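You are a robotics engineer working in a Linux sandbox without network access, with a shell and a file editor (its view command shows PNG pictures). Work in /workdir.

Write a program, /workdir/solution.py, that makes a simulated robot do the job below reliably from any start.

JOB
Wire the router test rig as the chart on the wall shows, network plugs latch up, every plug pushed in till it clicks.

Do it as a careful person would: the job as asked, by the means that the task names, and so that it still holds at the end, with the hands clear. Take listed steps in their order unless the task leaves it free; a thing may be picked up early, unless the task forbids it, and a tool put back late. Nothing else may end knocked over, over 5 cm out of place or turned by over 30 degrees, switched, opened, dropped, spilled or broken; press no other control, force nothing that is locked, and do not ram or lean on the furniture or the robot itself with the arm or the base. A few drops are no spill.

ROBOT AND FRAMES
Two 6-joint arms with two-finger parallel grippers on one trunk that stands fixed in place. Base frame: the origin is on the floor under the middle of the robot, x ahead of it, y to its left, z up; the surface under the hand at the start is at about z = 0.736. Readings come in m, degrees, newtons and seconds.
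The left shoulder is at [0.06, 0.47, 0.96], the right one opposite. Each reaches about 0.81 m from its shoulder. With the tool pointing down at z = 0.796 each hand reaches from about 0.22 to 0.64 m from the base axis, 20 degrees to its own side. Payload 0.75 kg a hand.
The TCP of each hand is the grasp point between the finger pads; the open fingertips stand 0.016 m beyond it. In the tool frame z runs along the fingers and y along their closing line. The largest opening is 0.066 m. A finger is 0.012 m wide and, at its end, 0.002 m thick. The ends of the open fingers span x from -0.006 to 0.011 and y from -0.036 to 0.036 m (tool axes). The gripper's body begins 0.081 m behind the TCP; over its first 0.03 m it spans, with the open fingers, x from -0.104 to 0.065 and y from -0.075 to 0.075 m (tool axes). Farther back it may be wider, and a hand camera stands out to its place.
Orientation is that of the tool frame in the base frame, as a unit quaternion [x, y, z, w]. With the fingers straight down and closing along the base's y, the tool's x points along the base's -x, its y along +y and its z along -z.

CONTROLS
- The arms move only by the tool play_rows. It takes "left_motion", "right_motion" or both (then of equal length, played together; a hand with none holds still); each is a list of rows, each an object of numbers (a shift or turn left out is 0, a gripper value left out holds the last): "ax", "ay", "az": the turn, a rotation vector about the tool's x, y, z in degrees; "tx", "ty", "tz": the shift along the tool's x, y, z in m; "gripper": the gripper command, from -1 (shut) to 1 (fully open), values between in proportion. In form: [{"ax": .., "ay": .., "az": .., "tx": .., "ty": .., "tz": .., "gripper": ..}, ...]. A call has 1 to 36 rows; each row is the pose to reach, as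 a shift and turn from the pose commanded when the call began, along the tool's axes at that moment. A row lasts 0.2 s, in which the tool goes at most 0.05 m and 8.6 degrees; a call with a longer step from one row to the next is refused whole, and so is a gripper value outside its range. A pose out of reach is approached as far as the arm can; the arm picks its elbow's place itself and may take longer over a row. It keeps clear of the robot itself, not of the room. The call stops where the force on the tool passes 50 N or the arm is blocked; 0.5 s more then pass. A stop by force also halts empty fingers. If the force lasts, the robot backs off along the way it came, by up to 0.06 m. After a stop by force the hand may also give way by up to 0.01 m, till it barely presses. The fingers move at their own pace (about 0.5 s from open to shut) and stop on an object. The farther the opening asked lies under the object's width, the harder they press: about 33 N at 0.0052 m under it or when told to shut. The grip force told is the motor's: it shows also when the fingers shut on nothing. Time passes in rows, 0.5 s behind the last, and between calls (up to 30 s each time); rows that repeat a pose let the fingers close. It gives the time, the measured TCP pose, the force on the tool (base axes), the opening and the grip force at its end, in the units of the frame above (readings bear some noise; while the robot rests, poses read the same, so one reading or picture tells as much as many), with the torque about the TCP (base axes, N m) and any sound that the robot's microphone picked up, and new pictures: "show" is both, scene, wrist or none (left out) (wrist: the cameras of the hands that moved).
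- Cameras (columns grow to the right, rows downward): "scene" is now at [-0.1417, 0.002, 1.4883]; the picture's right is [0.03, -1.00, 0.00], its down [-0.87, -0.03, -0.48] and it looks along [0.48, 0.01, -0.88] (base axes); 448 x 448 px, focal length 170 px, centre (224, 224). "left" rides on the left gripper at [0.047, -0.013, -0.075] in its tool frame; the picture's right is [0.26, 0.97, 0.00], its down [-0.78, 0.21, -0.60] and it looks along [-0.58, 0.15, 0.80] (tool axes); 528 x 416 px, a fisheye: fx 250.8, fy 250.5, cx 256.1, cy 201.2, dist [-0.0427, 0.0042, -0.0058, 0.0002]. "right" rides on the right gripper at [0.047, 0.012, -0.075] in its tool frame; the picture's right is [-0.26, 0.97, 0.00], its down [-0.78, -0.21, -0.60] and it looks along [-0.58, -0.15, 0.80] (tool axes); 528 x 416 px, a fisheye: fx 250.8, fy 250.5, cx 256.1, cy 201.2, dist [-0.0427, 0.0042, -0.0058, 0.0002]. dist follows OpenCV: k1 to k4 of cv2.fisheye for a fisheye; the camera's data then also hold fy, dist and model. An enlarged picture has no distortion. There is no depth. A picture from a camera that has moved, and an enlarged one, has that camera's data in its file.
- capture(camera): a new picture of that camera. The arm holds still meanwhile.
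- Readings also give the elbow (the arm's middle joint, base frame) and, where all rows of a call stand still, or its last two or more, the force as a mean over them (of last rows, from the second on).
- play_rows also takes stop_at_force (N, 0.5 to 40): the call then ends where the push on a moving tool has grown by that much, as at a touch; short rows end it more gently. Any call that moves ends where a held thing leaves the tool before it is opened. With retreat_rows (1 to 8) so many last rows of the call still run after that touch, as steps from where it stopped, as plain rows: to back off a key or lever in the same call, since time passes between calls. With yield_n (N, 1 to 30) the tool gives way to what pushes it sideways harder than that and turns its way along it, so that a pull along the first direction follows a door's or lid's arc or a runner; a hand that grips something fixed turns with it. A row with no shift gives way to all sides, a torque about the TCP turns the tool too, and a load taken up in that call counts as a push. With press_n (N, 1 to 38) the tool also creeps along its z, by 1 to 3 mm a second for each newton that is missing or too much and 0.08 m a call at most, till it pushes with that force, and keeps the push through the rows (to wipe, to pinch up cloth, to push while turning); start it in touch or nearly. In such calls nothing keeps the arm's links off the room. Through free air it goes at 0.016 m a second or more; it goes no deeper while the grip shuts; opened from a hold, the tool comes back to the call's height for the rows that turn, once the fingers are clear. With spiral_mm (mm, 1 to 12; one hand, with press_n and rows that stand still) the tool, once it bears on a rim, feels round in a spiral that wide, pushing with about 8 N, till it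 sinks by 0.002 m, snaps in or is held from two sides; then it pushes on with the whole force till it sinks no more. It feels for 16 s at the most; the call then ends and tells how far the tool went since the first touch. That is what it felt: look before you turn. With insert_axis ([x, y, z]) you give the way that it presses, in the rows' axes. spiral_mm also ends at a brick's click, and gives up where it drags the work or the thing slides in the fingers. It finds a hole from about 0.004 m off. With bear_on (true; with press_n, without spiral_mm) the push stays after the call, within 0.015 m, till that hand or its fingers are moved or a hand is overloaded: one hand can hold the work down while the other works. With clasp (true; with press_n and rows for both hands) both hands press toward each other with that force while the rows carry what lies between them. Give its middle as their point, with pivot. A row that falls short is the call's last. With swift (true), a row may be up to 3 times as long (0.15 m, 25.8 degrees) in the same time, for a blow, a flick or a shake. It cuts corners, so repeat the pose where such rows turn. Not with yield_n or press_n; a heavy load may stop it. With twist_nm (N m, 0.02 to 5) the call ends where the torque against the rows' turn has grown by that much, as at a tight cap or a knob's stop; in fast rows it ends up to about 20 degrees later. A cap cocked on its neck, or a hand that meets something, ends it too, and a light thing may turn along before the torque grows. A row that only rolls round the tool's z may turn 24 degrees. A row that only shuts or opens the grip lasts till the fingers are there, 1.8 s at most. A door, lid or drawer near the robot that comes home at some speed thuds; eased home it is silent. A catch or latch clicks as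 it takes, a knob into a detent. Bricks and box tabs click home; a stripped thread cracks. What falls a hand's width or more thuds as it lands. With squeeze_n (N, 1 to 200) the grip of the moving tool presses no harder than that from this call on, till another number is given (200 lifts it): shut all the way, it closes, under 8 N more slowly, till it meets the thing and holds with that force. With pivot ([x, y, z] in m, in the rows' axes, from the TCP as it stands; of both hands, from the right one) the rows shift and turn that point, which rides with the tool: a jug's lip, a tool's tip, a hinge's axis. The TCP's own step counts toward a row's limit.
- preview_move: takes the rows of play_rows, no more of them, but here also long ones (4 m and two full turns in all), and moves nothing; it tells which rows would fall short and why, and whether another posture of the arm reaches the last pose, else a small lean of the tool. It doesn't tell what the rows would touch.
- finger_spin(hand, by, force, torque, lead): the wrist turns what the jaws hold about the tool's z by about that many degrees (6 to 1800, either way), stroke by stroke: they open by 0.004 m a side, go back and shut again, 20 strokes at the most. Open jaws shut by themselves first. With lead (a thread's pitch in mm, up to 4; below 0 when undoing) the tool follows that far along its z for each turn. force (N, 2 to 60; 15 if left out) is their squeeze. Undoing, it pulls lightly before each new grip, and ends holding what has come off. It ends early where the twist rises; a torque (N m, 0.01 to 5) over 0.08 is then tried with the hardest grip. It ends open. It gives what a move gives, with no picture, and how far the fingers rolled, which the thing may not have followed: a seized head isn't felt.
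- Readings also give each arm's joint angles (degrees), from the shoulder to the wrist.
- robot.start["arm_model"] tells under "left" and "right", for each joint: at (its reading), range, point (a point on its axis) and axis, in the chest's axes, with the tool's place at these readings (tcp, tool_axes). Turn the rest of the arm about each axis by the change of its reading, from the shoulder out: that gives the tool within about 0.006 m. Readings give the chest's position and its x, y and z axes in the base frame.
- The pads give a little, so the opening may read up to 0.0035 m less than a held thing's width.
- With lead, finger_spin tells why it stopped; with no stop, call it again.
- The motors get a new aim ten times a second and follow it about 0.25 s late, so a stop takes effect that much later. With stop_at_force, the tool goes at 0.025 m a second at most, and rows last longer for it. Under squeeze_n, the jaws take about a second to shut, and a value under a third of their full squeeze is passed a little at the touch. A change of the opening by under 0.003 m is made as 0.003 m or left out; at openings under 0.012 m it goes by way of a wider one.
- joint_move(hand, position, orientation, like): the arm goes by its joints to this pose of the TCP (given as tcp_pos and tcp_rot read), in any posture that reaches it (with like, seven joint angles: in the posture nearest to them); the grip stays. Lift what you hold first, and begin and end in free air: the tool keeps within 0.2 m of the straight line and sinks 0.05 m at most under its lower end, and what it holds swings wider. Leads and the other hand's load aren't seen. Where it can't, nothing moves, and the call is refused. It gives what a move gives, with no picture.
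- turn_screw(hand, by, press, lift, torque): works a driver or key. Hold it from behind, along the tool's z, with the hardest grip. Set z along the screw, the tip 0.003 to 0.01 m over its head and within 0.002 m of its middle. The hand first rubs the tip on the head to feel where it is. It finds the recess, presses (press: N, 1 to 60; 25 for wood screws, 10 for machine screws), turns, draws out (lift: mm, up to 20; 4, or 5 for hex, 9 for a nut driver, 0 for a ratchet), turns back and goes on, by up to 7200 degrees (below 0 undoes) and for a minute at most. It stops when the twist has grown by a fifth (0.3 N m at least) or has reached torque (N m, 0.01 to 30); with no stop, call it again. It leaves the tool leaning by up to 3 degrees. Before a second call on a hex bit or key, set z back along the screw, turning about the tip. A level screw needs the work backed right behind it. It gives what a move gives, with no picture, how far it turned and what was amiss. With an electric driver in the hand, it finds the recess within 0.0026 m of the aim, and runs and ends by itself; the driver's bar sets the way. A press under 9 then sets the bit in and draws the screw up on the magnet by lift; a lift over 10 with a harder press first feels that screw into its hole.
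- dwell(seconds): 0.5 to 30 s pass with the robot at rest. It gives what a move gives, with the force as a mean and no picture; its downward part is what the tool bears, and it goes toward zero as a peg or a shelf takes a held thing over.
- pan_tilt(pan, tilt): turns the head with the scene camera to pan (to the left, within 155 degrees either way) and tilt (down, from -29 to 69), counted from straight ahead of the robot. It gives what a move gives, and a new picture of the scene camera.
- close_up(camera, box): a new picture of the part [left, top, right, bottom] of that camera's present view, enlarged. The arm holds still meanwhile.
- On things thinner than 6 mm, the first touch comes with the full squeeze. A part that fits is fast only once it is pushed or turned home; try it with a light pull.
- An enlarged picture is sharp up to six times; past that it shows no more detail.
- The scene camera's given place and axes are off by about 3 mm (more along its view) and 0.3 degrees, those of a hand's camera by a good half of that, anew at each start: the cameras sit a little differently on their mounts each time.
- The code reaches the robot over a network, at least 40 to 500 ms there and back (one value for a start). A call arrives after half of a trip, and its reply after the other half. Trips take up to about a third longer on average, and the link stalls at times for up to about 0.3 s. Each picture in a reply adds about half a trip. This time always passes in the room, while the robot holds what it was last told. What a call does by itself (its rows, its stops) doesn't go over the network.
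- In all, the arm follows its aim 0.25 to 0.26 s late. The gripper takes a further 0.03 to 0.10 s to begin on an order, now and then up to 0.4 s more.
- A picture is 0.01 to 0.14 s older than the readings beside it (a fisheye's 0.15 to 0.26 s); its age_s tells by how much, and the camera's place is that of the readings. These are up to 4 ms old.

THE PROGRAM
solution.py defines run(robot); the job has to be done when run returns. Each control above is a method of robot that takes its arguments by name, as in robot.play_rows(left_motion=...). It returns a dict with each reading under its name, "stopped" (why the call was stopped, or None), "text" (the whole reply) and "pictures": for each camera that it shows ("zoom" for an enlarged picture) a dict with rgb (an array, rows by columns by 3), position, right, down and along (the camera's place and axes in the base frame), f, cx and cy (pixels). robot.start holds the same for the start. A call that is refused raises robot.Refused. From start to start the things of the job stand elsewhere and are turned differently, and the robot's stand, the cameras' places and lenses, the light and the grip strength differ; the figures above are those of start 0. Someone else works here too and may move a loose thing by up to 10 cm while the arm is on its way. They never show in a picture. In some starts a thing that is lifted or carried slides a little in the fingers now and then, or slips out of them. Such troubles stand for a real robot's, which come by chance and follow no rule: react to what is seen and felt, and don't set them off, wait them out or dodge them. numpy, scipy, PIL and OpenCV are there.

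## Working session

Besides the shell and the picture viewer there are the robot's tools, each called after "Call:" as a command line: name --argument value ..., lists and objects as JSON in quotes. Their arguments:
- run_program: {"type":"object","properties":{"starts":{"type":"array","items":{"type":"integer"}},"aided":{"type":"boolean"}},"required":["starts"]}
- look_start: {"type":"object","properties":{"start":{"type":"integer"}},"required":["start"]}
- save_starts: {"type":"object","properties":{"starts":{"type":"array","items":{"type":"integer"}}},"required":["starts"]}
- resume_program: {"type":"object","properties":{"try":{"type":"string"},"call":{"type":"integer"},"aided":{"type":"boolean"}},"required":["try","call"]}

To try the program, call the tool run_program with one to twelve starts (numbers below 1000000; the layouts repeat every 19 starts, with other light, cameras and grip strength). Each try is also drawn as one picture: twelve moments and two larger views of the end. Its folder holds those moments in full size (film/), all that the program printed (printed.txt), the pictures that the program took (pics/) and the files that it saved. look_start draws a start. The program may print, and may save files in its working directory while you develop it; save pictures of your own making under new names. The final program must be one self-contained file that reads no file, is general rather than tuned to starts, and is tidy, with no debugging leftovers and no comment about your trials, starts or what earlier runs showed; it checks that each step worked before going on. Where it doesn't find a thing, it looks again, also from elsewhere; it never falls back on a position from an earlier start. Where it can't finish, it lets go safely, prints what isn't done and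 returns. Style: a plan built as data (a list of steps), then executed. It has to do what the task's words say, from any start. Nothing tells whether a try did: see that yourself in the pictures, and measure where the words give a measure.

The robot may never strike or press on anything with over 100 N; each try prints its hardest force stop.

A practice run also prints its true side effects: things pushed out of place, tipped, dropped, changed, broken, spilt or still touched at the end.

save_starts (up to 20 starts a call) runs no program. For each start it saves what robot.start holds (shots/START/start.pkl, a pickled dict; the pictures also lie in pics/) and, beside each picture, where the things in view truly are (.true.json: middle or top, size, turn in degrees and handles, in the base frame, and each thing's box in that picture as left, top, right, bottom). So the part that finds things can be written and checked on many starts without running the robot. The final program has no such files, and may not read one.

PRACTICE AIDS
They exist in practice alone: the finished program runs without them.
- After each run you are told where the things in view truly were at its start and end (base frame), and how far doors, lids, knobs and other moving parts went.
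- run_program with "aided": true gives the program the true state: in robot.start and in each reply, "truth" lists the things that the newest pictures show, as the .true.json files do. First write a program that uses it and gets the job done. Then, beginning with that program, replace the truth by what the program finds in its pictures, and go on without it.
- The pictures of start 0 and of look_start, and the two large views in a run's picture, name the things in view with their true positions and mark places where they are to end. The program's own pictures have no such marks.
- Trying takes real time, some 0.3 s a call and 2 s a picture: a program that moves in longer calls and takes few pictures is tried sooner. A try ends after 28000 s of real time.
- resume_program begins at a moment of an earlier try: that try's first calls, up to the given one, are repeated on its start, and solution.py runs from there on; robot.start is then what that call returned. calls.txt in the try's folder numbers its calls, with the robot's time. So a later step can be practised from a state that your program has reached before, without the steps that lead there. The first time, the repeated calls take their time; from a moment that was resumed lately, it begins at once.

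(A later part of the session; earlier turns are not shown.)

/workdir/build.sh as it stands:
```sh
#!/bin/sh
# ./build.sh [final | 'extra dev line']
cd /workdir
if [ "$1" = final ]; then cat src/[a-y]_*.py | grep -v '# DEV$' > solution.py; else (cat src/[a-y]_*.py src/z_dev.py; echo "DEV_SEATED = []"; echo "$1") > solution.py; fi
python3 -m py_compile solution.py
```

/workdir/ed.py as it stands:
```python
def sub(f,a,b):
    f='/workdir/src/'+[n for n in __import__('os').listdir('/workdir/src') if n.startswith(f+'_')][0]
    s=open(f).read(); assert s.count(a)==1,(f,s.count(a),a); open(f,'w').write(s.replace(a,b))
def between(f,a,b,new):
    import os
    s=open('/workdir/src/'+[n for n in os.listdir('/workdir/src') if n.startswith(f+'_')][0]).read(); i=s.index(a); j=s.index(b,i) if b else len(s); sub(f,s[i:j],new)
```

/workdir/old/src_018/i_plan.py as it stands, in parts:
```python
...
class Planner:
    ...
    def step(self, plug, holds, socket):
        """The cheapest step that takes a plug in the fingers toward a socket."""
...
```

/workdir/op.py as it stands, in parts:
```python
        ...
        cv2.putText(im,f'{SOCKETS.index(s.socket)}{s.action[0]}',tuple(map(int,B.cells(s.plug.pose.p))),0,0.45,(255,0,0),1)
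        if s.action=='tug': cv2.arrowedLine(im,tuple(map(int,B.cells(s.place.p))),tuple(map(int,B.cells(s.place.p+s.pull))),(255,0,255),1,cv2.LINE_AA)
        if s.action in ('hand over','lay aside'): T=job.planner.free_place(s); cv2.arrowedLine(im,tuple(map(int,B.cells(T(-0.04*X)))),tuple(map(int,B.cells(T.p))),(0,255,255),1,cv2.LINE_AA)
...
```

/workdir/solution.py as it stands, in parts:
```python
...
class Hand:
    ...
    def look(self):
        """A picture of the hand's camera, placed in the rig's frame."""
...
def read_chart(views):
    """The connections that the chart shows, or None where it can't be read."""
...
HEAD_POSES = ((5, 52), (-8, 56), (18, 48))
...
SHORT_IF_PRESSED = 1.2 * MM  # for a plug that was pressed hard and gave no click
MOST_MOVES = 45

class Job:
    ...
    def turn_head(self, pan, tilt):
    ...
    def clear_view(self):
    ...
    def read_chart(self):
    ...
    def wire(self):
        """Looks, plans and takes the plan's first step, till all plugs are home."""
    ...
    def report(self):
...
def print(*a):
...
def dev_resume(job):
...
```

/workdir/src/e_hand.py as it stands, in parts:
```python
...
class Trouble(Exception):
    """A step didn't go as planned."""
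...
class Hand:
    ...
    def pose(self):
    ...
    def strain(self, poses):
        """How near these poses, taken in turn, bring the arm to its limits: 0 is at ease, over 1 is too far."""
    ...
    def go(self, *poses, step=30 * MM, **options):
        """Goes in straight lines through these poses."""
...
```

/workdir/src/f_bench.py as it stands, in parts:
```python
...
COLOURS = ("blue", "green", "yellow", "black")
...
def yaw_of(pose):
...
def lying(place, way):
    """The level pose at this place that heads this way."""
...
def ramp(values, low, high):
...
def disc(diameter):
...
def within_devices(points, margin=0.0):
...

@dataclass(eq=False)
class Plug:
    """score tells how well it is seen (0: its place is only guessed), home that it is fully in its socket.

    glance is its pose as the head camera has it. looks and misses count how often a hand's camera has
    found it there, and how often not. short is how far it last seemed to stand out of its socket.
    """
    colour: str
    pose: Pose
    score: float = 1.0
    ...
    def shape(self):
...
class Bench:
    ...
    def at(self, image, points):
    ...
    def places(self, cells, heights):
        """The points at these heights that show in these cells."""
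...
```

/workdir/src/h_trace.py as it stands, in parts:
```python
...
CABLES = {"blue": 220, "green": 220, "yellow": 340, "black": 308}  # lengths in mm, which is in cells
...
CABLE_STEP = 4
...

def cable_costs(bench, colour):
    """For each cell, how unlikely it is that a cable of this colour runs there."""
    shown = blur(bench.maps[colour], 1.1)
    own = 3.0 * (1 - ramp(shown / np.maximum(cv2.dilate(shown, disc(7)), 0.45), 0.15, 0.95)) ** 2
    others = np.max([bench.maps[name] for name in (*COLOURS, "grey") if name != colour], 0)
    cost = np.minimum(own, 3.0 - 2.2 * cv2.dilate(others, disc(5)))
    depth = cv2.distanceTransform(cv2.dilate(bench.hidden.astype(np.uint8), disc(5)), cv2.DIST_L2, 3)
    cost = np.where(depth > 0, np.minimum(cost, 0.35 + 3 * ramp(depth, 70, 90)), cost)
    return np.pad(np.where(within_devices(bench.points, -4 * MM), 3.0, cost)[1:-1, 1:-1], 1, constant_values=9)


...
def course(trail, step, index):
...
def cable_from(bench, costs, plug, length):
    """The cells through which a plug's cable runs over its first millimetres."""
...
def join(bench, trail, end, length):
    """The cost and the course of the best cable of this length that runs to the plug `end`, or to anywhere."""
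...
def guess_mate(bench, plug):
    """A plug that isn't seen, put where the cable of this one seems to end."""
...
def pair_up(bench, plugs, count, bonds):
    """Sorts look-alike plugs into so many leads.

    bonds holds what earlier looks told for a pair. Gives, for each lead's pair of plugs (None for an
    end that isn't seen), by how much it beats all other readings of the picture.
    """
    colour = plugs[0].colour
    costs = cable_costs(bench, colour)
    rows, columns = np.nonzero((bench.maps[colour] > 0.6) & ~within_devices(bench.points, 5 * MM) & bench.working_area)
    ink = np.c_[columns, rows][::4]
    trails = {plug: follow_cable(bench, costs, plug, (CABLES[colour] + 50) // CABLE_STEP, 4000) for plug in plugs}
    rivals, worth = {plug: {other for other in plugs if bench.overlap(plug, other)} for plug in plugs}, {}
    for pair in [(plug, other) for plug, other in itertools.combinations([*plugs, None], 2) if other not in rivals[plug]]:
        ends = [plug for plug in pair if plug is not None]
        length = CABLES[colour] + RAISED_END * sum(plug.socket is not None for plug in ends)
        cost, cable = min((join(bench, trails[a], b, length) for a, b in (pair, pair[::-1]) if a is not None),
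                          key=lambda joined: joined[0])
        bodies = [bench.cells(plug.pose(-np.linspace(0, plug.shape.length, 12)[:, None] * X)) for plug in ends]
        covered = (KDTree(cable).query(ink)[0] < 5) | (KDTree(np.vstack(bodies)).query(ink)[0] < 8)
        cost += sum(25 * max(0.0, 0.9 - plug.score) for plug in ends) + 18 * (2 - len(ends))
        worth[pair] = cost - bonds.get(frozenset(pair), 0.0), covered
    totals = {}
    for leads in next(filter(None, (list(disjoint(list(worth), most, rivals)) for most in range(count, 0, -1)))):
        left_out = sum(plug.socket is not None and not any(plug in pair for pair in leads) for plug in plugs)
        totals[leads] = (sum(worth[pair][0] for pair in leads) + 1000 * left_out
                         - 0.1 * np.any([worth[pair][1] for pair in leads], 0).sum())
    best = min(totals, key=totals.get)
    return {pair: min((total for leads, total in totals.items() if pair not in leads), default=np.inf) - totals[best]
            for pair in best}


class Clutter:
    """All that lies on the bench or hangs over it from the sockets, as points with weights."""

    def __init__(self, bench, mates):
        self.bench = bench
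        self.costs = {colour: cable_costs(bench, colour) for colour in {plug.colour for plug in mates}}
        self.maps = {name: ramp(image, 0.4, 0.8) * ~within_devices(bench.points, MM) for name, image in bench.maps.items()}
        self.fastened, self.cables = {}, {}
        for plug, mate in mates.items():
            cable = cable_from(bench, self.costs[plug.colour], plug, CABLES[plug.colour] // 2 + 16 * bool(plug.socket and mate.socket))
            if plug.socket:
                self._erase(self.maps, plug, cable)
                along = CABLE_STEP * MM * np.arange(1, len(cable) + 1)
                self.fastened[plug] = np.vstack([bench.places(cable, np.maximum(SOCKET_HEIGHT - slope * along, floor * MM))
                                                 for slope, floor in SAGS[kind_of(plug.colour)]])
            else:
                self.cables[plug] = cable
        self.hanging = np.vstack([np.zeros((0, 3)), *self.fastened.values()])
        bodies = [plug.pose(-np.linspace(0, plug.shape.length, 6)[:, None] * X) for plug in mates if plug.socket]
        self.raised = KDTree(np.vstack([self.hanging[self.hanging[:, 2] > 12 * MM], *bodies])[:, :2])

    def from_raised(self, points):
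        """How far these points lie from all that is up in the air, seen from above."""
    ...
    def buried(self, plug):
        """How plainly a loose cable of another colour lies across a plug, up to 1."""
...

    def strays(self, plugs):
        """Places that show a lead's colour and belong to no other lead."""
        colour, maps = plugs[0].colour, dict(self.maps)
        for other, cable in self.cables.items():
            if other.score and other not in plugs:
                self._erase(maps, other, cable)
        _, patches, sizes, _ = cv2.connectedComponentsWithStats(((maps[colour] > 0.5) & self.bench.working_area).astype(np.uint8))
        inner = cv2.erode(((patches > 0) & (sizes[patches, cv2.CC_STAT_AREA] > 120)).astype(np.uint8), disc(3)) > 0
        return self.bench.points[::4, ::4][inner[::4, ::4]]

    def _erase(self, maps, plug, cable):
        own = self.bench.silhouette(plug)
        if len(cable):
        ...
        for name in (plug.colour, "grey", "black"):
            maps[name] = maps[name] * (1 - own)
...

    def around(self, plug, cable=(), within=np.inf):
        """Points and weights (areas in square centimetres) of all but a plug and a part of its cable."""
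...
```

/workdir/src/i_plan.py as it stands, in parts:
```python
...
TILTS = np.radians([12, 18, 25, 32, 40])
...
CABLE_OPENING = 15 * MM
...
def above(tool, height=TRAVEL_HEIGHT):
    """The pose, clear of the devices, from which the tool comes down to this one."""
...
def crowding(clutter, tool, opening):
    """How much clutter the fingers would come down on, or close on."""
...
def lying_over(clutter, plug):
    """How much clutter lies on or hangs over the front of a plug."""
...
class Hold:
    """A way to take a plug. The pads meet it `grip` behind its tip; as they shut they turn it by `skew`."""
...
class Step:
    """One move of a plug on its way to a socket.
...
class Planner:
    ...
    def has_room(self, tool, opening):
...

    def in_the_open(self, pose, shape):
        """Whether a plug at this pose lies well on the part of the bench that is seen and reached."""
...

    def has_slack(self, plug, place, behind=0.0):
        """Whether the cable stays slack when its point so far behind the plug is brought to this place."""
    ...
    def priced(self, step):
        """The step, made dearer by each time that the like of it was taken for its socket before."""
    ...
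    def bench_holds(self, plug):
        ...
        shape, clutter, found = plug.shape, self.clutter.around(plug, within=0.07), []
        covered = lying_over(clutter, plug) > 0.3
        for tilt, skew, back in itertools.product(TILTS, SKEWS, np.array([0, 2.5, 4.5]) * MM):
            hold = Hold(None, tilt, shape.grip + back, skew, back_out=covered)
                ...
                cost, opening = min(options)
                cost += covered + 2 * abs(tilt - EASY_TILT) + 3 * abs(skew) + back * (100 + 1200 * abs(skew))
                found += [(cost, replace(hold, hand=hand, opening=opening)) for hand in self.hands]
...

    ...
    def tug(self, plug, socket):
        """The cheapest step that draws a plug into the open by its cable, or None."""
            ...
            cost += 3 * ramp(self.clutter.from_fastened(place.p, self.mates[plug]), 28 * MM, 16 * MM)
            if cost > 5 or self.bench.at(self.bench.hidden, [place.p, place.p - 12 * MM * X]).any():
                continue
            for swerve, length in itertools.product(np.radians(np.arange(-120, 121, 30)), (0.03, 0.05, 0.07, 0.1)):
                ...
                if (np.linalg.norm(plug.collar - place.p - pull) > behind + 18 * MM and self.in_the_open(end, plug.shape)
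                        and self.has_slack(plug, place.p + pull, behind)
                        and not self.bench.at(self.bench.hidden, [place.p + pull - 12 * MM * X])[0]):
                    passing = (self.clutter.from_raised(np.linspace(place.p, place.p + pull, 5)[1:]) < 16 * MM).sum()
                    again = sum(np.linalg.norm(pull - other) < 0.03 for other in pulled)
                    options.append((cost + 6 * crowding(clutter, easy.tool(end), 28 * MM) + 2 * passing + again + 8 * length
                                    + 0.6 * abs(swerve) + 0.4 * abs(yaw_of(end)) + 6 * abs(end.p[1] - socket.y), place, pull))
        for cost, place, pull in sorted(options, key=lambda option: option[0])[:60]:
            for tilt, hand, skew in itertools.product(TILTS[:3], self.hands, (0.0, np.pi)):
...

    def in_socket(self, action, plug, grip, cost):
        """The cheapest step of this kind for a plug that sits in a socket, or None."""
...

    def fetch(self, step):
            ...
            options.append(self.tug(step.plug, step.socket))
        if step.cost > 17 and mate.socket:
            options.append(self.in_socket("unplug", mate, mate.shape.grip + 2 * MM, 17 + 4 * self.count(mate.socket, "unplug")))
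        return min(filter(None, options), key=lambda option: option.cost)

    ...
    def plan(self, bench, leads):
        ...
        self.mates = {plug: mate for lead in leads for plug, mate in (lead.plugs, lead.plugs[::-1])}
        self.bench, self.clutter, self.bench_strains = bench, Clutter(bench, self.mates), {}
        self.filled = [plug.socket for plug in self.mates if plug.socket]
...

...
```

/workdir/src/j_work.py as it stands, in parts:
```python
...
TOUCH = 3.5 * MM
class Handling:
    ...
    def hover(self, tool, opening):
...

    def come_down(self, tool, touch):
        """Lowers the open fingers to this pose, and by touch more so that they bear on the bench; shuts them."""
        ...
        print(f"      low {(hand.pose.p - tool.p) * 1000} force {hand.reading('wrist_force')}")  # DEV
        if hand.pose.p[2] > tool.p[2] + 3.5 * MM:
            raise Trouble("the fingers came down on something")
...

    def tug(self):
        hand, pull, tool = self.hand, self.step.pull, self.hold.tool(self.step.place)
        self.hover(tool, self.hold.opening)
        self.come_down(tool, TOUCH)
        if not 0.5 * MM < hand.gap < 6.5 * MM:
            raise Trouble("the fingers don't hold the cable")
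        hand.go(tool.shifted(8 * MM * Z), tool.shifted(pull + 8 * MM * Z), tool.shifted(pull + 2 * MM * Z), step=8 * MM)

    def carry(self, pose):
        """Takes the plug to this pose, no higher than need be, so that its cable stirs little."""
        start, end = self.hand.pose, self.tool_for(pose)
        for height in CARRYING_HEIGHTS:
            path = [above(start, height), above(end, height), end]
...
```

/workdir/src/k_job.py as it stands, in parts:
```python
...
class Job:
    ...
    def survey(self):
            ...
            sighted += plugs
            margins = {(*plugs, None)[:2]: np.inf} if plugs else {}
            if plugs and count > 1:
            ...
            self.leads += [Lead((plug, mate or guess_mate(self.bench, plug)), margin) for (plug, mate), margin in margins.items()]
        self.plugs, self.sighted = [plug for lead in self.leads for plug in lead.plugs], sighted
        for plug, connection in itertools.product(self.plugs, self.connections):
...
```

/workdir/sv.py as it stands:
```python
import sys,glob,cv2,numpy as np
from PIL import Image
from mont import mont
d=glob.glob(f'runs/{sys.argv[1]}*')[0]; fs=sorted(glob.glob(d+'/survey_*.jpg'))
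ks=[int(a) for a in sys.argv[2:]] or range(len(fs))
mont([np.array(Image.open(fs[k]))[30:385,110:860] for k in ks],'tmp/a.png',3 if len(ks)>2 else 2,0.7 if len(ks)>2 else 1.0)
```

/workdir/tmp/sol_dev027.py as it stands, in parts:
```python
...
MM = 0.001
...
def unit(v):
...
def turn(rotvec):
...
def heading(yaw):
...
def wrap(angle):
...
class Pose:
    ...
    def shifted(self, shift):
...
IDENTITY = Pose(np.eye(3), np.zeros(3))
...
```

View /workdir/tmp/a.png

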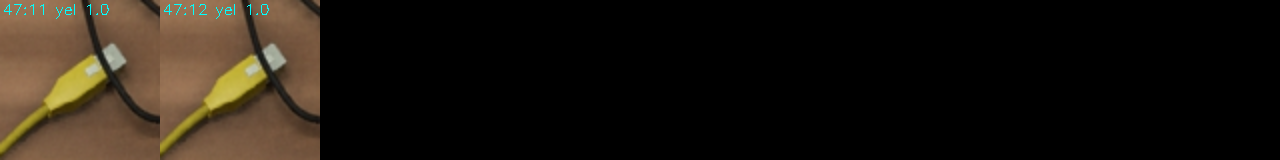

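```bash
cd /workdir && python3 - <<'EOF'
from ed import sub, between
sub('i','''        covered = lying_over(clutter, plug) > 0.3
''','''        covered, buried = lying_over(clutter, plug) > 0.3, self.clutter.buried(plug) > 0.5
''')
sub('i','cost += covered + 2 * abs(tilt','cost += covered + 12 * buried + 2 * abs(tilt')
sub('i','''            if cost > 5 or self.bench.at(self.bench.hidden, [place.p, place.p - 12 * MM * X]).any():
''','''            if cost > 5 or not self.is_seen(place.p) or self.bench.at(self.bench.maps[plug.colour], [place.p])[0] < 0.3:
''')
sub('i','''                        and self.has_slack(plug, place.p + pull, behind)
                        and not self.bench.at(self.bench.hidden, [place.p + pull - 12 * MM * X])[0]):
                    passing = (self.clutter.from_raised(np.linspace(place.p, place.p + pull, 5)[1:]) < 16 * MM).sum()
                    again = sum(np.linalg.norm(pull - other) < 0.03 for other in pulled)
                    options.append((cost + 6 * crowding(clutter, easy.tool(end), 28 * MM) + 2 * passing + again + 8 * length
                                    + 0.6 * abs(swerve) + 0.4 * abs(yaw_of(end)) + 6 * abs(end.p[1] - socket.y), place, pull))
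''','''                        and self.has_slack(plug, place.p + pull, behind) and self.is_seen(place.p + pull)):
                    outcome = 6 * crowding(clutter, easy.tool(end), 28 * MM) + 0.4 * abs(yaw_of(end)) + 6 * abs(end.p[1] - socket.y)
                    again = sum(np.linalg.norm(pull - other) < 0.03 for other in pulled)
                    options.append((cost + outcome + 2 * self.passing(place, pull) + again + 8 * length + 0.6 * abs(swerve) + 2.6,
                                    place, pull, CABLE_OPENING))
''')
between('i','''        for cost, place, pull in sorted(options''','    def in_socket(','''        step = self.first_tug(plug, socket, sorted(options, key=lambda option: option[0])[:60], TILTS[:3])
        return step and self.priced(step)

    def rake(self, plug, socket):
        """The last resort: a tug that grabs any part of a lead, from any side, and draws it toward the open bench; or None."""
        strays = self.clutter.strays((plug, self.mates[plug]))
        clutter, hanging = self.clutter.around(None), (self.clutter.hanging, np.full(len(self.clutter.hanging), 0.1))
        tried = [taken.place.p for taken in self.taken if taken.action == "tug"]
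        goal, options = np.array([-0.13, np.clip(socket.y, -0.2, 0.25), 0.0]), []
        for point in filter(self.is_seen, strays[::len(strays) // 60 + 1]):
            toward = unit((goal - point) * [1, 1, 0])
            pulls = [0.07 * turn(swerve * Z) @ toward for swerve in (0, -0.5, 0.5, -1, 1)]
            pulls = [pull for pull in pulls if (point + pull)[0] < -0.06 and self.is_seen(point + pull) and self.has_slack(plug, point + pull)]
            if not pulls:
                continue
            pull = min(pulls, key=lambda pull: self.passing(IDENTITY.shifted(point), pull))
            cost = 9 + 10 * np.linalg.norm(point - plug.middle) + 3 * sum(np.linalg.norm(point - other) < 12 * MM for other in tried)
            for yaw, opening in itertools.product(np.radians(np.arange(-75, 90, 15)), np.array([18, 28, 40]) * MM):
                place = lying(point, heading(yaw))
                tool = Hold(None, TILTS[0], 0.0).tool(place)
                trodden = crowding(clutter, tool, opening) - crowding(clutter, tool, opening - 12 * MM)
                options.append((cost + 6 * trodden + 6 * crowding(hanging, tool, opening) + self.passing(place, pull) + 30 * opening,
                                place, pull, opening))
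        return self.first_tug(plug, socket, sorted(options, key=lambda option: option[0]), TILTS)

    def passing(self, place, pull):
        """How often, out of four, the fingers come near a raised cable during a pull."""
        return (self.clutter.from_raised(np.linspace(place.p, place.p + pull, 5)[1:]) < 16 * MM).sum()

    def first_tug(self, plug, socket, options, tilts):
        """The first of these tugs (rows of cost, place, pull and opening) that a hand can make, or None."""
        for (cost, place, pull, opening), tilt, skew in itertools.product(options, tilts, (0.0, np.pi)):
            hold = Hold(None, tilt, 0.0, skew, opening)
            tools = [hold.tool(place), hold.tool(place).shifted(pull)]
            if abs(wrap(yaw_of(place) + skew)) < 1.8 and all(self.has_room(tool, opening) for tool in tools):
                for hand in self.hands:
                    if hand.strain([above(tools[0]), *tools]) < 1:
                        return Step("tug", plug, socket, replace(hold, hand=hand), cost, place, pull)
        return None

''')
sub('i','''    def in_the_open(self''','''    def is_seen(self, place):
        """Whether a place on the bench shows, with some room toward the robot."""
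        return not self.bench.at(self.bench.hidden, [place, place - 12 * MM * X]).any()

    def in_the_open(self''')
sub('i','''        if step.cost > 17 and mate.socket:
''','''        if min(option.cost for option in options if option) > 13:
            options.append(self.rake(step.plug, step.socket))
        if step.cost > 17 and mate.socket:
''')
between('h','    def around(self',None,'''    def _weighed(self, maps):
        shown = np.max(list(maps.values()), 0)[::2, ::2]
        return (np.vstack([self.bench.points[::2, ::2][shown > 0.1], self.hanging]),
                np.r_[0.04 * shown[shown > 0.1], np.full(len(self.hanging), 0.1)])

    def everything(self):
        """Points and their weights, which are areas in square centimetres."""
        return self._weighed(self.maps)

    def around(self, plug, cable=(), within=np.inf):
        """Points and weights of all but a plug and a part of its cable."""
        maps = dict(self.maps)
        erased = cv2.dilate(self._erase(maps, plug, cable), disc(5))
        others = [course[len(cable) + 8:] if other is plug else course for other, course in self.cables.items() if other.score]
        alongside = self.bench.places(np.vstack([np.zeros((0, 2)), *others]), self.bench.LEVEL)
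        alongside = alongside[self.bench.at(erased, alongside) > 0]
        points, weights = self._weighed(maps)
        points, weights = np.vstack([points, alongside]), np.r_[weights, np.full(len(alongside), 0.25)]
        near = np.linalg.norm(points - plug.middle, axis=1) < within
        return points[near], weights[near]
''')
sub('i','self.clutter.around(None)','self.clutter.everything()')
sub('j','if not 0.5 * MM < hand.gap < 6.5 * MM:','if not 0.5 * MM < hand.gap < (6.5 * MM if self.hold.opening == CABLE_OPENING else np.inf):')
EOF
./build.sh; sed -i "s/^        if s.action=='tug': cv2/        if s.action=='tug': print('      ',fmt(s.place),s.pull*1000); cv2/" op.py; python3 op.py 029_start47 11 16 17 19
```

```text
11 time 8.1 1.5 [33, 33, 22]
   tug yellow 10 left 12 0 0 15 False 3.7 [-162.5 -119.     5.9] [-54.3   0.1   0.3] 0.91
       [-194.   -73.     2.5] [-52.9   0.    0. ] [-18.1  23.9  -0. ]
   plug in yellow 4 left 25 0 28 28 False 5.4 [-96.3 -47.6   5.7] [-24.4   0.4   0.6] 0.92
   plug in black 9 right 25 0 22 25 False 14.0 [-41.6 -77.3   4.8] [20.1  1.7 -0. ] 0.98
   plug in black 8 right 18 0 22 18 False 14.3 [-70.8 -28.5   5.4] [70.1  0.2 -0.1] 0.95
16 time 10.7 2.8 [25, 12, 3]
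   tug black 8 left 12 0 0 18 False 13.0 [-82.2 218.9   4. ] [52.8  0.   0. ] 0.0
       [-122.   82.    4.] [-60.   0.   0.] [-37.6 -59.    0. ]
   tug black 9 left 12 0 0 18 False 13.5 [ -14.8 -103.7    5.5] [-86.   0.  -0.] 0.73
       [-118.   78.    4.] [-60.   0.   0.] [-61.5 -33.5   0. ]
17 time 8.9 5.2 [24, 14, 2]
   tug black 8 right 18 0 0 18 False 14.3 [-35.6 -13.9   5.4] [112.9   0.3  -0. ] 0.76
       [-10. -86.   4.] [0. 0. 0.] [-64.6  26.9   0. ]
   tug black 9 right 18 0 0 18 False 15.9 [   3.2 -399.4    4. ] [-89.8   0.    0. ] 0.0
       [-10. -86.   4.] [0. 0. 0.] [-62.3  32.    0. ]
19 time 9.0 3.6 [31, 22, 4]
   tug black 9 left 12 0 0 18 False 12.9 [-13.4 -23.4   5.4] [86.8  0.2  0. ] 0.85
       [-118.   78.    4.] [-60.   0.   0.] [-61.5 -33.5   0. ]
   tug black 8 left 12 0 0 18 False 15.3 [-38.3 -14.3   5.4] [107.5   0.3   0. ] 0.77
       [-118.   78.    4.] [-60.   0.   0.] [-62.5 -31.4   0. ]
```

View /workdir/tmp/a.png

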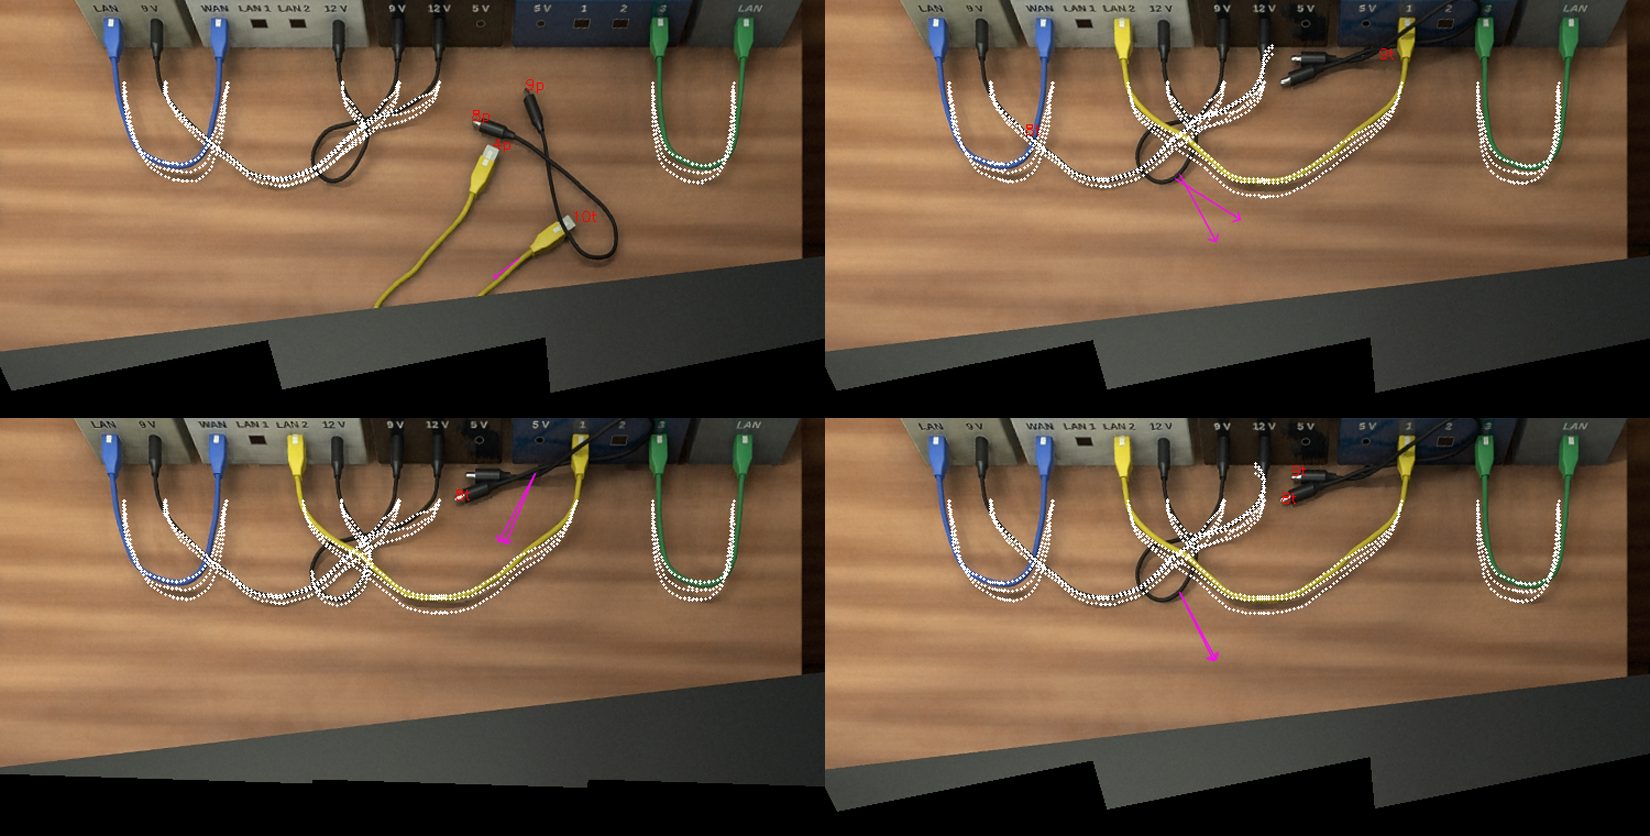

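```bash
cd /workdir && python3 - <<'EOF'
from ed import sub, between
# Lead moves to the tracing part and carries the cable's course
sub('i','''@dataclass
class Lead:
    """Two plugs that belong together, and how sure that is."""
    plugs: tuple
    margin: float = np.inf


''','')
sub('h','''def cable_costs(''','''@dataclass
class Lead:
    """Two plugs that belong together, by how much that beats all other readings, and the cable's cells if traced."""
    plugs: tuple
    margin: float = np.inf
    cable: np.ndarray = None


def cable_costs(''')
sub('h','''    bonds holds what earlier looks told for a pair. Gives, for each lead's pair of plugs (None for an
    end that isn't seen), by how much it beats all other readings of the picture.
''','''    bonds holds what earlier looks told for a pair. An end that isn't seen is given as None.
''')
between('h','''        cost, cable = min((join(''','''        bodies = [bench.cells''','''        cost, cable = join(bench, trails[pair[0]], pair[1], length)
        if pair[1] is not None:
            back_cost, back = join(bench, trails[pair[1]], pair[0], length)
            cost, cable = (back_cost, back[::-1]) if back_cost < cost else (cost, cable)
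''')
sub('h','worth[pair] = cost - bonds.get(frozenset(pair), 0.0), covered','worth[pair] = cost - bonds.get(frozenset(pair), 0.0), covered, cable')
between('h','''    return {pair: min((total''','''

class Clutter''','''    return [Lead(pair, min((total for leads, total in totals.items() if pair not in leads), default=np.inf) - totals[best], worth[pair][2])
            for pair in best]
''')
between('h','''    def __init__(self, bench, mates):''','''            if plug.socket:
                self._erase''','''    def __init__(self, bench, leads):
        self.bench, self.fastened, self.cables = bench, {}, {}
        self.maps = {name: ramp(image, 0.4, 0.8) * ~within_devices(bench.points, MM) for name, image in bench.maps.items()}
        costs = {colour: cable_costs(bench, colour) for colour in COLOURS}
        for lead, way in itertools.product(leads, (1, -1)):
            plug, mate = lead.plugs[::way]
            overlap = 16 * bool(plug.socket and mate.socket)
            if lead.cable is None or lead.margin < 8:
                cable = cable_from(bench, costs[plug.colour], plug, CABLES[plug.colour] // 2 + overlap)
            else:
                cable = lead.cable[::way][:len(lead.cable) // 2 + overlap // CABLE_STEP]
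''')
sub('h','for plug in mates if plug.socket]','for plug in self.fastened]')
between('h','    def strays(self','    def _erase(','''    def strays(self, plugs):
        """Places near a lead's plugs that show its colour and belong to no other lead."""
        maps = dict(self.maps)
        for other, cable in self.cables.items():
            if other.score and other not in plugs:
                self._erase(maps, other, cable)
        places = self.bench.points[::4, ::4][cv2.erode(maps[plugs[0].colour], disc(3))[::4, ::4] > 0.5]
        own = [self.bench.places(cable, self.bench.LEVEL) for plug, cable in self.cables.items() if plug in plugs and plug.score]
        own += [plug.pose(-np.linspace(0, plug.shape.length, 4)[:, None] * X) for plug in plugs if plug.score and not plug.socket]
        return places[KDTree(np.vstack(own)).query(places)[0] < 25 * MM] if own else places

''')
sub('h','''        own = [self.bench.places(cable, self.bench.LEVEL) for plug, cable in self.cables.items() if plug in plugs and plug.score]
        own += [plug.pose(-np.linspace(0, plug.shape.length, 4)[:, None] * X) for plug in plugs if plug.score and not plug.socket]
        return places[KDTree(np.vstack(own)).query(places)[0] < 25 * MM] if own else places
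''','''        return places[np.linalg.norm(places - plugs[0].collar, axis=1) < 80 * MM]
''')
sub('h','''        """Places near a lead's plugs that''','''        """Places near the first of a lead's plugs that''')
sub('i','Clutter(bench, self.mates)','Clutter(bench, leads)')
sub('i','''        if min(option.cost for option in options if option) > 13:''','''        if min(option.cost for option in options if option) > 13 and (step.plug.score or mate.socket):''')
sub('i','''                trodden = crowding(clutter, tool, opening) - crowding(clutter, tool, opening - 12 * MM)
                options.append((cost + 6 * trodden + 6 * crowding(hanging, tool, opening) + self.passing(place, pull) + 30 * opening,
                                place, pull, opening))
''','''                caught = crowding(clutter, tool, opening - 12 * MM)
                trodden = crowding(clutter, tool, opening) - caught + crowding(hanging, tool, opening)
                options.append((cost + 6 * trodden - 2 * min(caught, 1) + self.passing(place, pull) + 30 * opening, place, pull, opening))
''')
between('k','''            margins = {(*plugs, None)''','''        self.plugs, self.sighted =''','''            leads = [Lead((*plugs, None)[:2])] if plugs else []
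            if plugs and count > 1:
                leads = pair_up(self.bench, plugs, count, self.bonds)
                self.bonds = {frozenset(lead.plugs): max(min(lead.margin / 2, 14.0), self.bonds.get(frozenset(lead.plugs), 0.0))
                              for lead in leads if None not in lead.plugs}
            self.leads += [lead if lead.plugs[1] else Lead((lead.plugs[0], guess_mate(self.bench, lead.plugs[0])), lead.margin)
                           for lead in leads]
''')
between('j','    def tug(self):','    def carry(','''    def tug(self):
        """Pulls at a cable. Fingers that were opened wider than for one cable rake along whatever they meet."""
        hand, pull, tool = self.hand, self.step.pull, self.hold.tool(self.step.place)
        raking = self.hold.opening > CABLE_OPENING
        self.hover(tool, self.hold.opening)
        self.come_down(tool, TOUCH, 12 * MM if raking else 3.5 * MM)
        if not raking and not 0.5 * MM < hand.gap < 6.5 * MM:
            raise Trouble("the fingers don't hold the cable")
        lift = (8 if hand.gap > 0.5 * MM else 2) * MM * Z
        hand.go(tool.shifted(lift), tool.shifted(pull + lift), tool.shifted(pull + 2 * MM * Z), step=8 * MM)

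''')
sub('j','def come_down(self, tool, touch):','def come_down(self, tool, touch, within=3.5 * MM):')
sub('j','if hand.pose.p[2] > tool.p[2] + 3.5 * MM:','if hand.pose.p[2] > tool.p[2] + within:')
EOF
./build.sh; python3 op.py 029_start47 11 16 17 19
```

```text
11 time 6.9 1.1 [33, 33, 22]
   tug yellow 10 left 12 0 0 15 False 3.7 [-162.5 -119.     5.9] [-54.3   0.1   0.3] 0.91
       [-194.   -73.     2.5] [-52.9   0.    0. ] [-18.1  23.9  -0. ]
   plug in yellow 4 left 25 0 28 28 False 5.4 [-96.3 -47.6   5.7] [-24.4   0.4   0.6] 0.92
   plug in black 9 right 25 0 22 25 False 14.0 [-41.6 -77.3   4.8] [20.1  1.7 -0. ] 0.98
   plug in black 8 right 18 0 22 18 False 14.3 [-70.8 -28.5   5.4] [70.1  0.2 -0.1] 0.95
16 time 9.8 2.7 [25, 12, 3]
   tug black 9 right 25 0 0 28 False 12.8 [ -14.8 -103.7    5.5] [-86.   0.  -0.] 0.73
       [-14. -86.   4.] [-15.   0.   0.] [-62.3  32.    0. ]
17 time 8.9 3.1 [24, 14, 2]
   tug black 8 right 32 0 0 18 False 12.9 [-35.6 -13.9   5.4] [112.9   0.3  -0. ] 0.76
       [-14. -82.   4.] [-30.   0.   0.] [-65.1  25.8   0. ]
19 time 9.1 5.1 [31, 22, 4]
   tug black 9 right 18 0 0 18 False 12.5 [-13.4 -23.4   5.4] [86.8  0.2  0. ] 0.85
       [-14. -86.   4.] [0. 0. 0.] [-62.3  32.    0. ]
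   tug black 8 right 18 0 0 18 False 15.1 [-38.3 -14.3   5.4] [107.5   0.3   0. ] 0.77
       [-14. -86.   4.] [0. 0. 0.] [-64.3  27.7   0. ]
```

View /workdir/tmp/a.png

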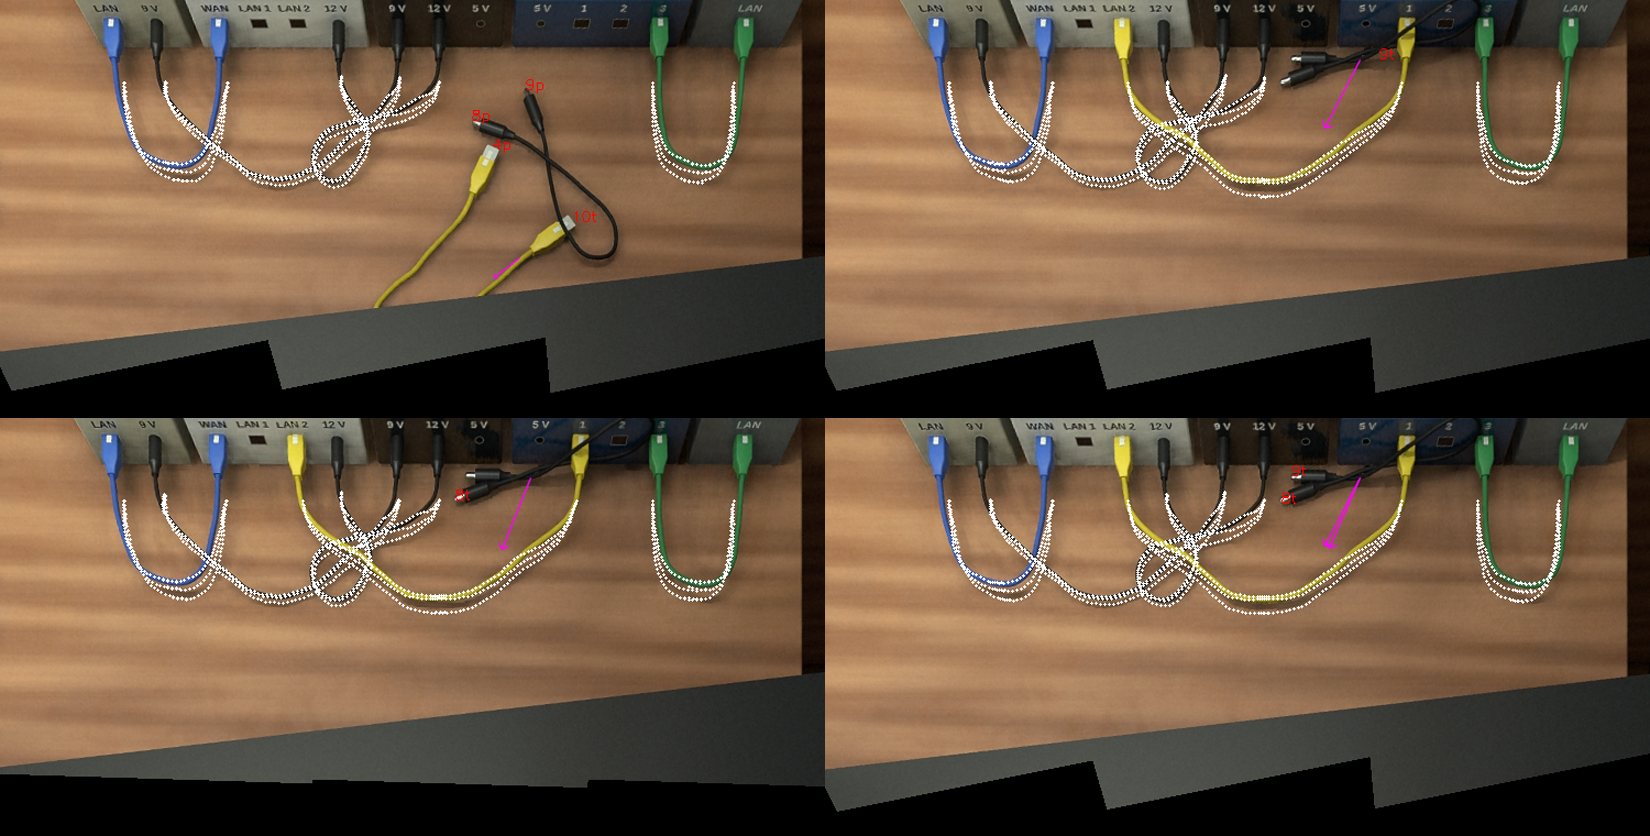

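```bash
cd /workdir; ./build.sh 'DEV_SEATED = [(k, True) for k in (0,1,2,4,5,6,7,10,12,13)]'; sed -n 446,452p runs/029_start47/calls.txt
```

```text
446 999.9 s play_rows
447 1001.7 s play_rows
448 1006.3 s play_rows
449 1007.2 s joint_move
450 1007.3 s close_up
451 1007.4 s close_up
452 1007.5 s close_up
```

Call:
resume_program --try "029_start47" --call 449

```text
start 47: the program ran to its end; ended at 1016 s after 14 calls; force stops 0; side effects: none; picture: runs/030_start47/film.png
truly, at the start (base frame, m): blue network lead middle [0.28, 0.186, 0.733]; blue network plug middle [0.342, 0.23, 0.735], turned -71.0 degrees; blue network plug middle [0.357, 0.192, 0.735], turned -70.0 degrees; yellow network lead middle [0.283, -0.007, 0.734]; yellow network plug middle [0.395, -0.063, 0.735], turned -117.0 degrees; yellow network plug middle [0.268, -0.121, 0.735], turned -170.0 degrees; green network lead middle [0.243, -0.263, 0.732]; green network plug middle [0.316, -0.242, 0.735], turned -90.0 degrees; green network plug middle [0.316, -0.284, 0.735], turned -90.0 degrees; power lead middle [0.305, 0.122, 0.731]; power plug middle [0.401, 0.128, 0.734], turned -98.0 degrees; power plug middle [0.395, 0.086, 0.734], turned -99.0 degrees; power lead middle [0.289, 0.022, 0.732]; power plug middle [0.382, -0.024, 0.735], turned -113.0 degrees; power plug middle [0.362, -0.003, 0.734], turned -95.0 degrees; power lead middle [0.308, -0.205, 0.731]
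truly, at the end (base frame, m): blue network lead middle [0.402, 0.206, 0.752]; blue network plug middle [0.479, 0.244, 0.759], turned -96.0 degrees; blue network plug middle [0.468, 0.151, 0.759], turned -98.0 degrees; yellow network lead middle [0.365, -0.032, 0.748]; yellow network plug middle [0.459, 0.083, 0.758], turned -95.0 degrees; yellow network plug middle [0.431, -0.165, 0.759], turned -98.0 degrees; green network lead middle [0.347, -0.261, 0.754]; green network plug middle [0.423, -0.233, 0.759], turned -95.0 degrees; green network plug middle [0.415, -0.307, 0.759], turned -98.0 degrees; power lead middle [0.384, 0.112, 0.748]; power plug middle [0.472, 0.207, 0.759], turned -96.0 degrees; power plug middle [0.448, -0.004, 0.758], turned -98.0 degrees; power lead middle [0.384, 0.037, 0.744]; power plug middle [0.444, -0.04, 0.759], turned -99.0 degrees; power plug middle [0.453, 0.048, 0.759], turned -96.0 degrees; power lead middle [0.43, -0.165, 0.757]
[14] Stopped, unable to find the rig: the rig can't be found
[14] Not done: no lead is plugged in
-1 moves, 10 s
```

```bash
cd /workdir && cat > tmp/e47.py <<'EOF'
DEV_SEATED = [(k, True) for k in (0,1,2,4,5,6,7,10,12,13)]
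def exp(job):
    job.clear_view(); job.turn_head(*HEAD_POSES[0]); job.read_chart(); dev_resume(job)
    for hand in job.hands: hand.look()
    try: job.wire()
    except Trouble as t: print("Stopped", t)
    job.report()
EOF
python3 mkexp.py 029_start47 tmp/e47.py; sed -i 's/^MOST_MOVES = 45/MOST_MOVES = 12/' solution.py
```

```text
(no output)
```

Call:
resume_program --try "029_start47" --call 449

```text
start 47: the program ran to its end; ended at 1459 s after 194 calls; force stops 0; side effects: none; picture: runs/031_start47/film.png
truly, at the start (base frame, m): blue network lead middle [0.28, 0.186, 0.733]; blue network plug middle [0.342, 0.23, 0.735], turned -71.0 degrees; blue network plug middle [0.357, 0.192, 0.735], turned -70.0 degrees; yellow network lead middle [0.283, -0.007, 0.734]; yellow network plug middle [0.395, -0.063, 0.735], turned -117.0 degrees; yellow network plug middle [0.268, -0.121, 0.735], turned -170.0 degrees; green network lead middle [0.243, -0.263, 0.732]; green network plug middle [0.316, -0.242, 0.735], turned -90.0 degrees; green network plug middle [0.316, -0.284, 0.735], turned -90.0 degrees; power lead middle [0.305, 0.122, 0.731]; power plug middle [0.401, 0.128, 0.734], turned -98.0 degrees; power plug middle [0.395, 0.086, 0.734], turned -99.0 degrees; power lead middle [0.289, 0.022, 0.732]; power plug middle [0.382, -0.024, 0.735], turned -113.0 degrees; power plug middle [0.362, -0.003, 0.734], turned -95.0 degrees; power lead middle [0.308, -0.205, 0.731]
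truly, at the end (base frame, m): blue network lead middle [0.402, 0.206, 0.752]; blue network plug middle [0.479, 0.244, 0.759], turned -96.0 degrees; blue network plug middle [0.468, 0.151, 0.759], turned -98.0 degrees; yellow network lead middle [0.365, -0.032, 0.746]; yellow network plug middle [0.459, 0.083, 0.759], turned -94.0 degrees; yellow network plug middle [0.431, -0.164, 0.759], turned -99.0 degrees; green network lead middle [0.347, -0.261, 0.754]; green network plug middle [0.423, -0.233, 0.759], turned -95.0 degrees; green network plug middle [0.415, -0.307, 0.759], turned -98.0 degrees; power lead middle [0.384, 0.111, 0.748]; power plug middle [0.472, 0.207, 0.759], turned -96.0 degrees; power plug middle [0.448, -0.004, 0.758], turned -98.0 degrees; power lead middle [0.385, 0.037, 0.744]; power plug middle [0.444, -0.04, 0.758], turned -98.0 degrees; power lead middle [0.368, -0.131, 0.748]; power plug middle [0.432, -0.129, 0.759], turned -97.0 degrees
[54] the plug lies otherwise than it seemed
[85] the plug is not in power unit 5 V
[97] the fingers don't hold the cable
[107] the plug lies otherwise than it seemed
[137] the plug is not fully in power unit 5 V
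```

```bash
cd /workdir && python3 lg.py 031; python3 sv.py 031
```

```text
== runs/031_start47
0@10:tug bla unit5V r | 1@23:plug bla witch5V r | 2@51:plug bla unit5V r ! plug lies otherwise than it | 3@61:plug bla unit5V r ! plug is not in power unit 5 | 4@92:tug bla unit5V r ! fingers don't hold the cabl | 5@105:plug bla unit5V r ! plug lies otherwise than it | 6@114:plug bla unit5V r ! plug is not fully in power  | 7@144:push bla unit5V r
```

View /workdir/tmp/a.png

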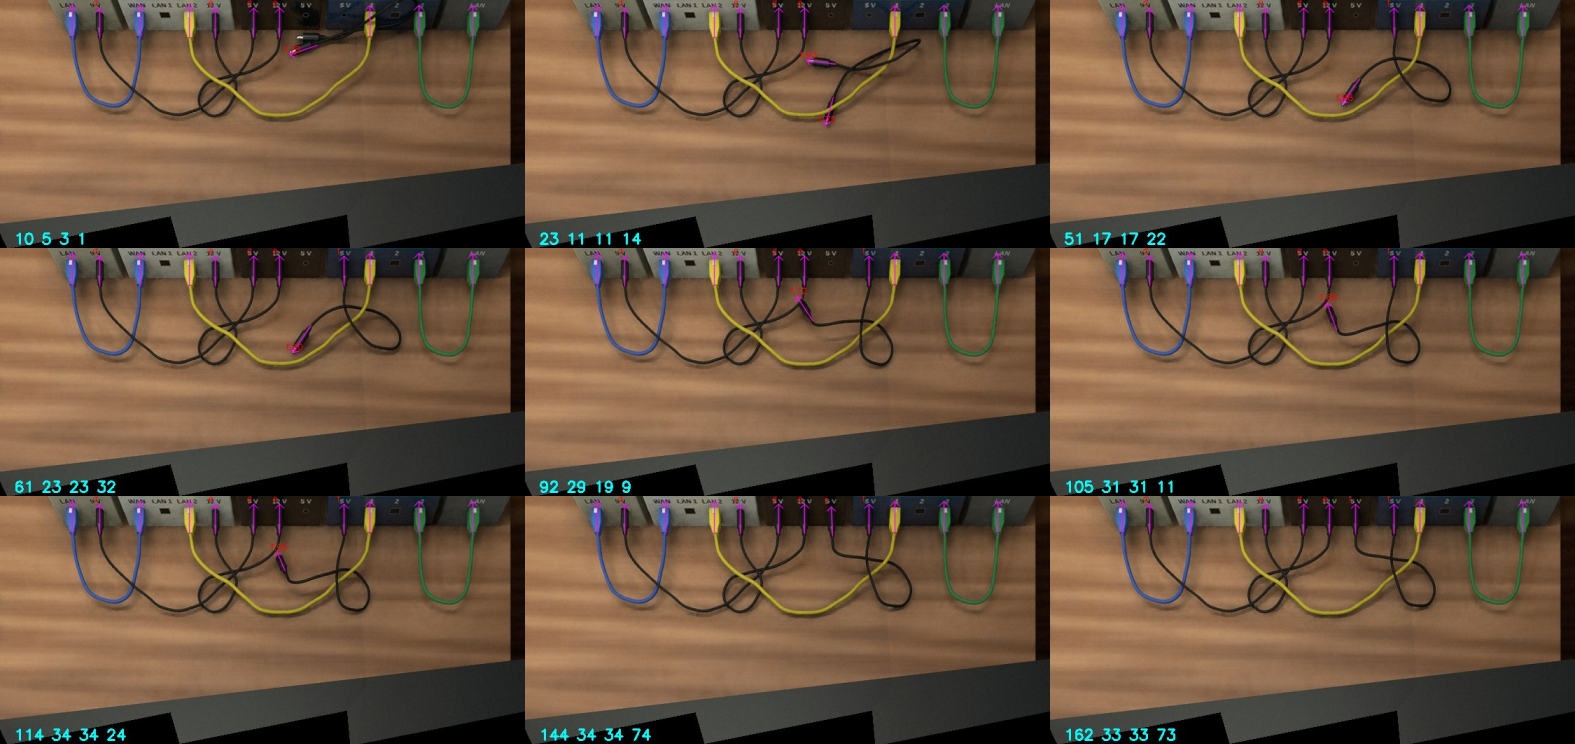

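```bash
cd /workdir; ./build.sh; cp -r src old/src_032
```

```text
(no output)
```

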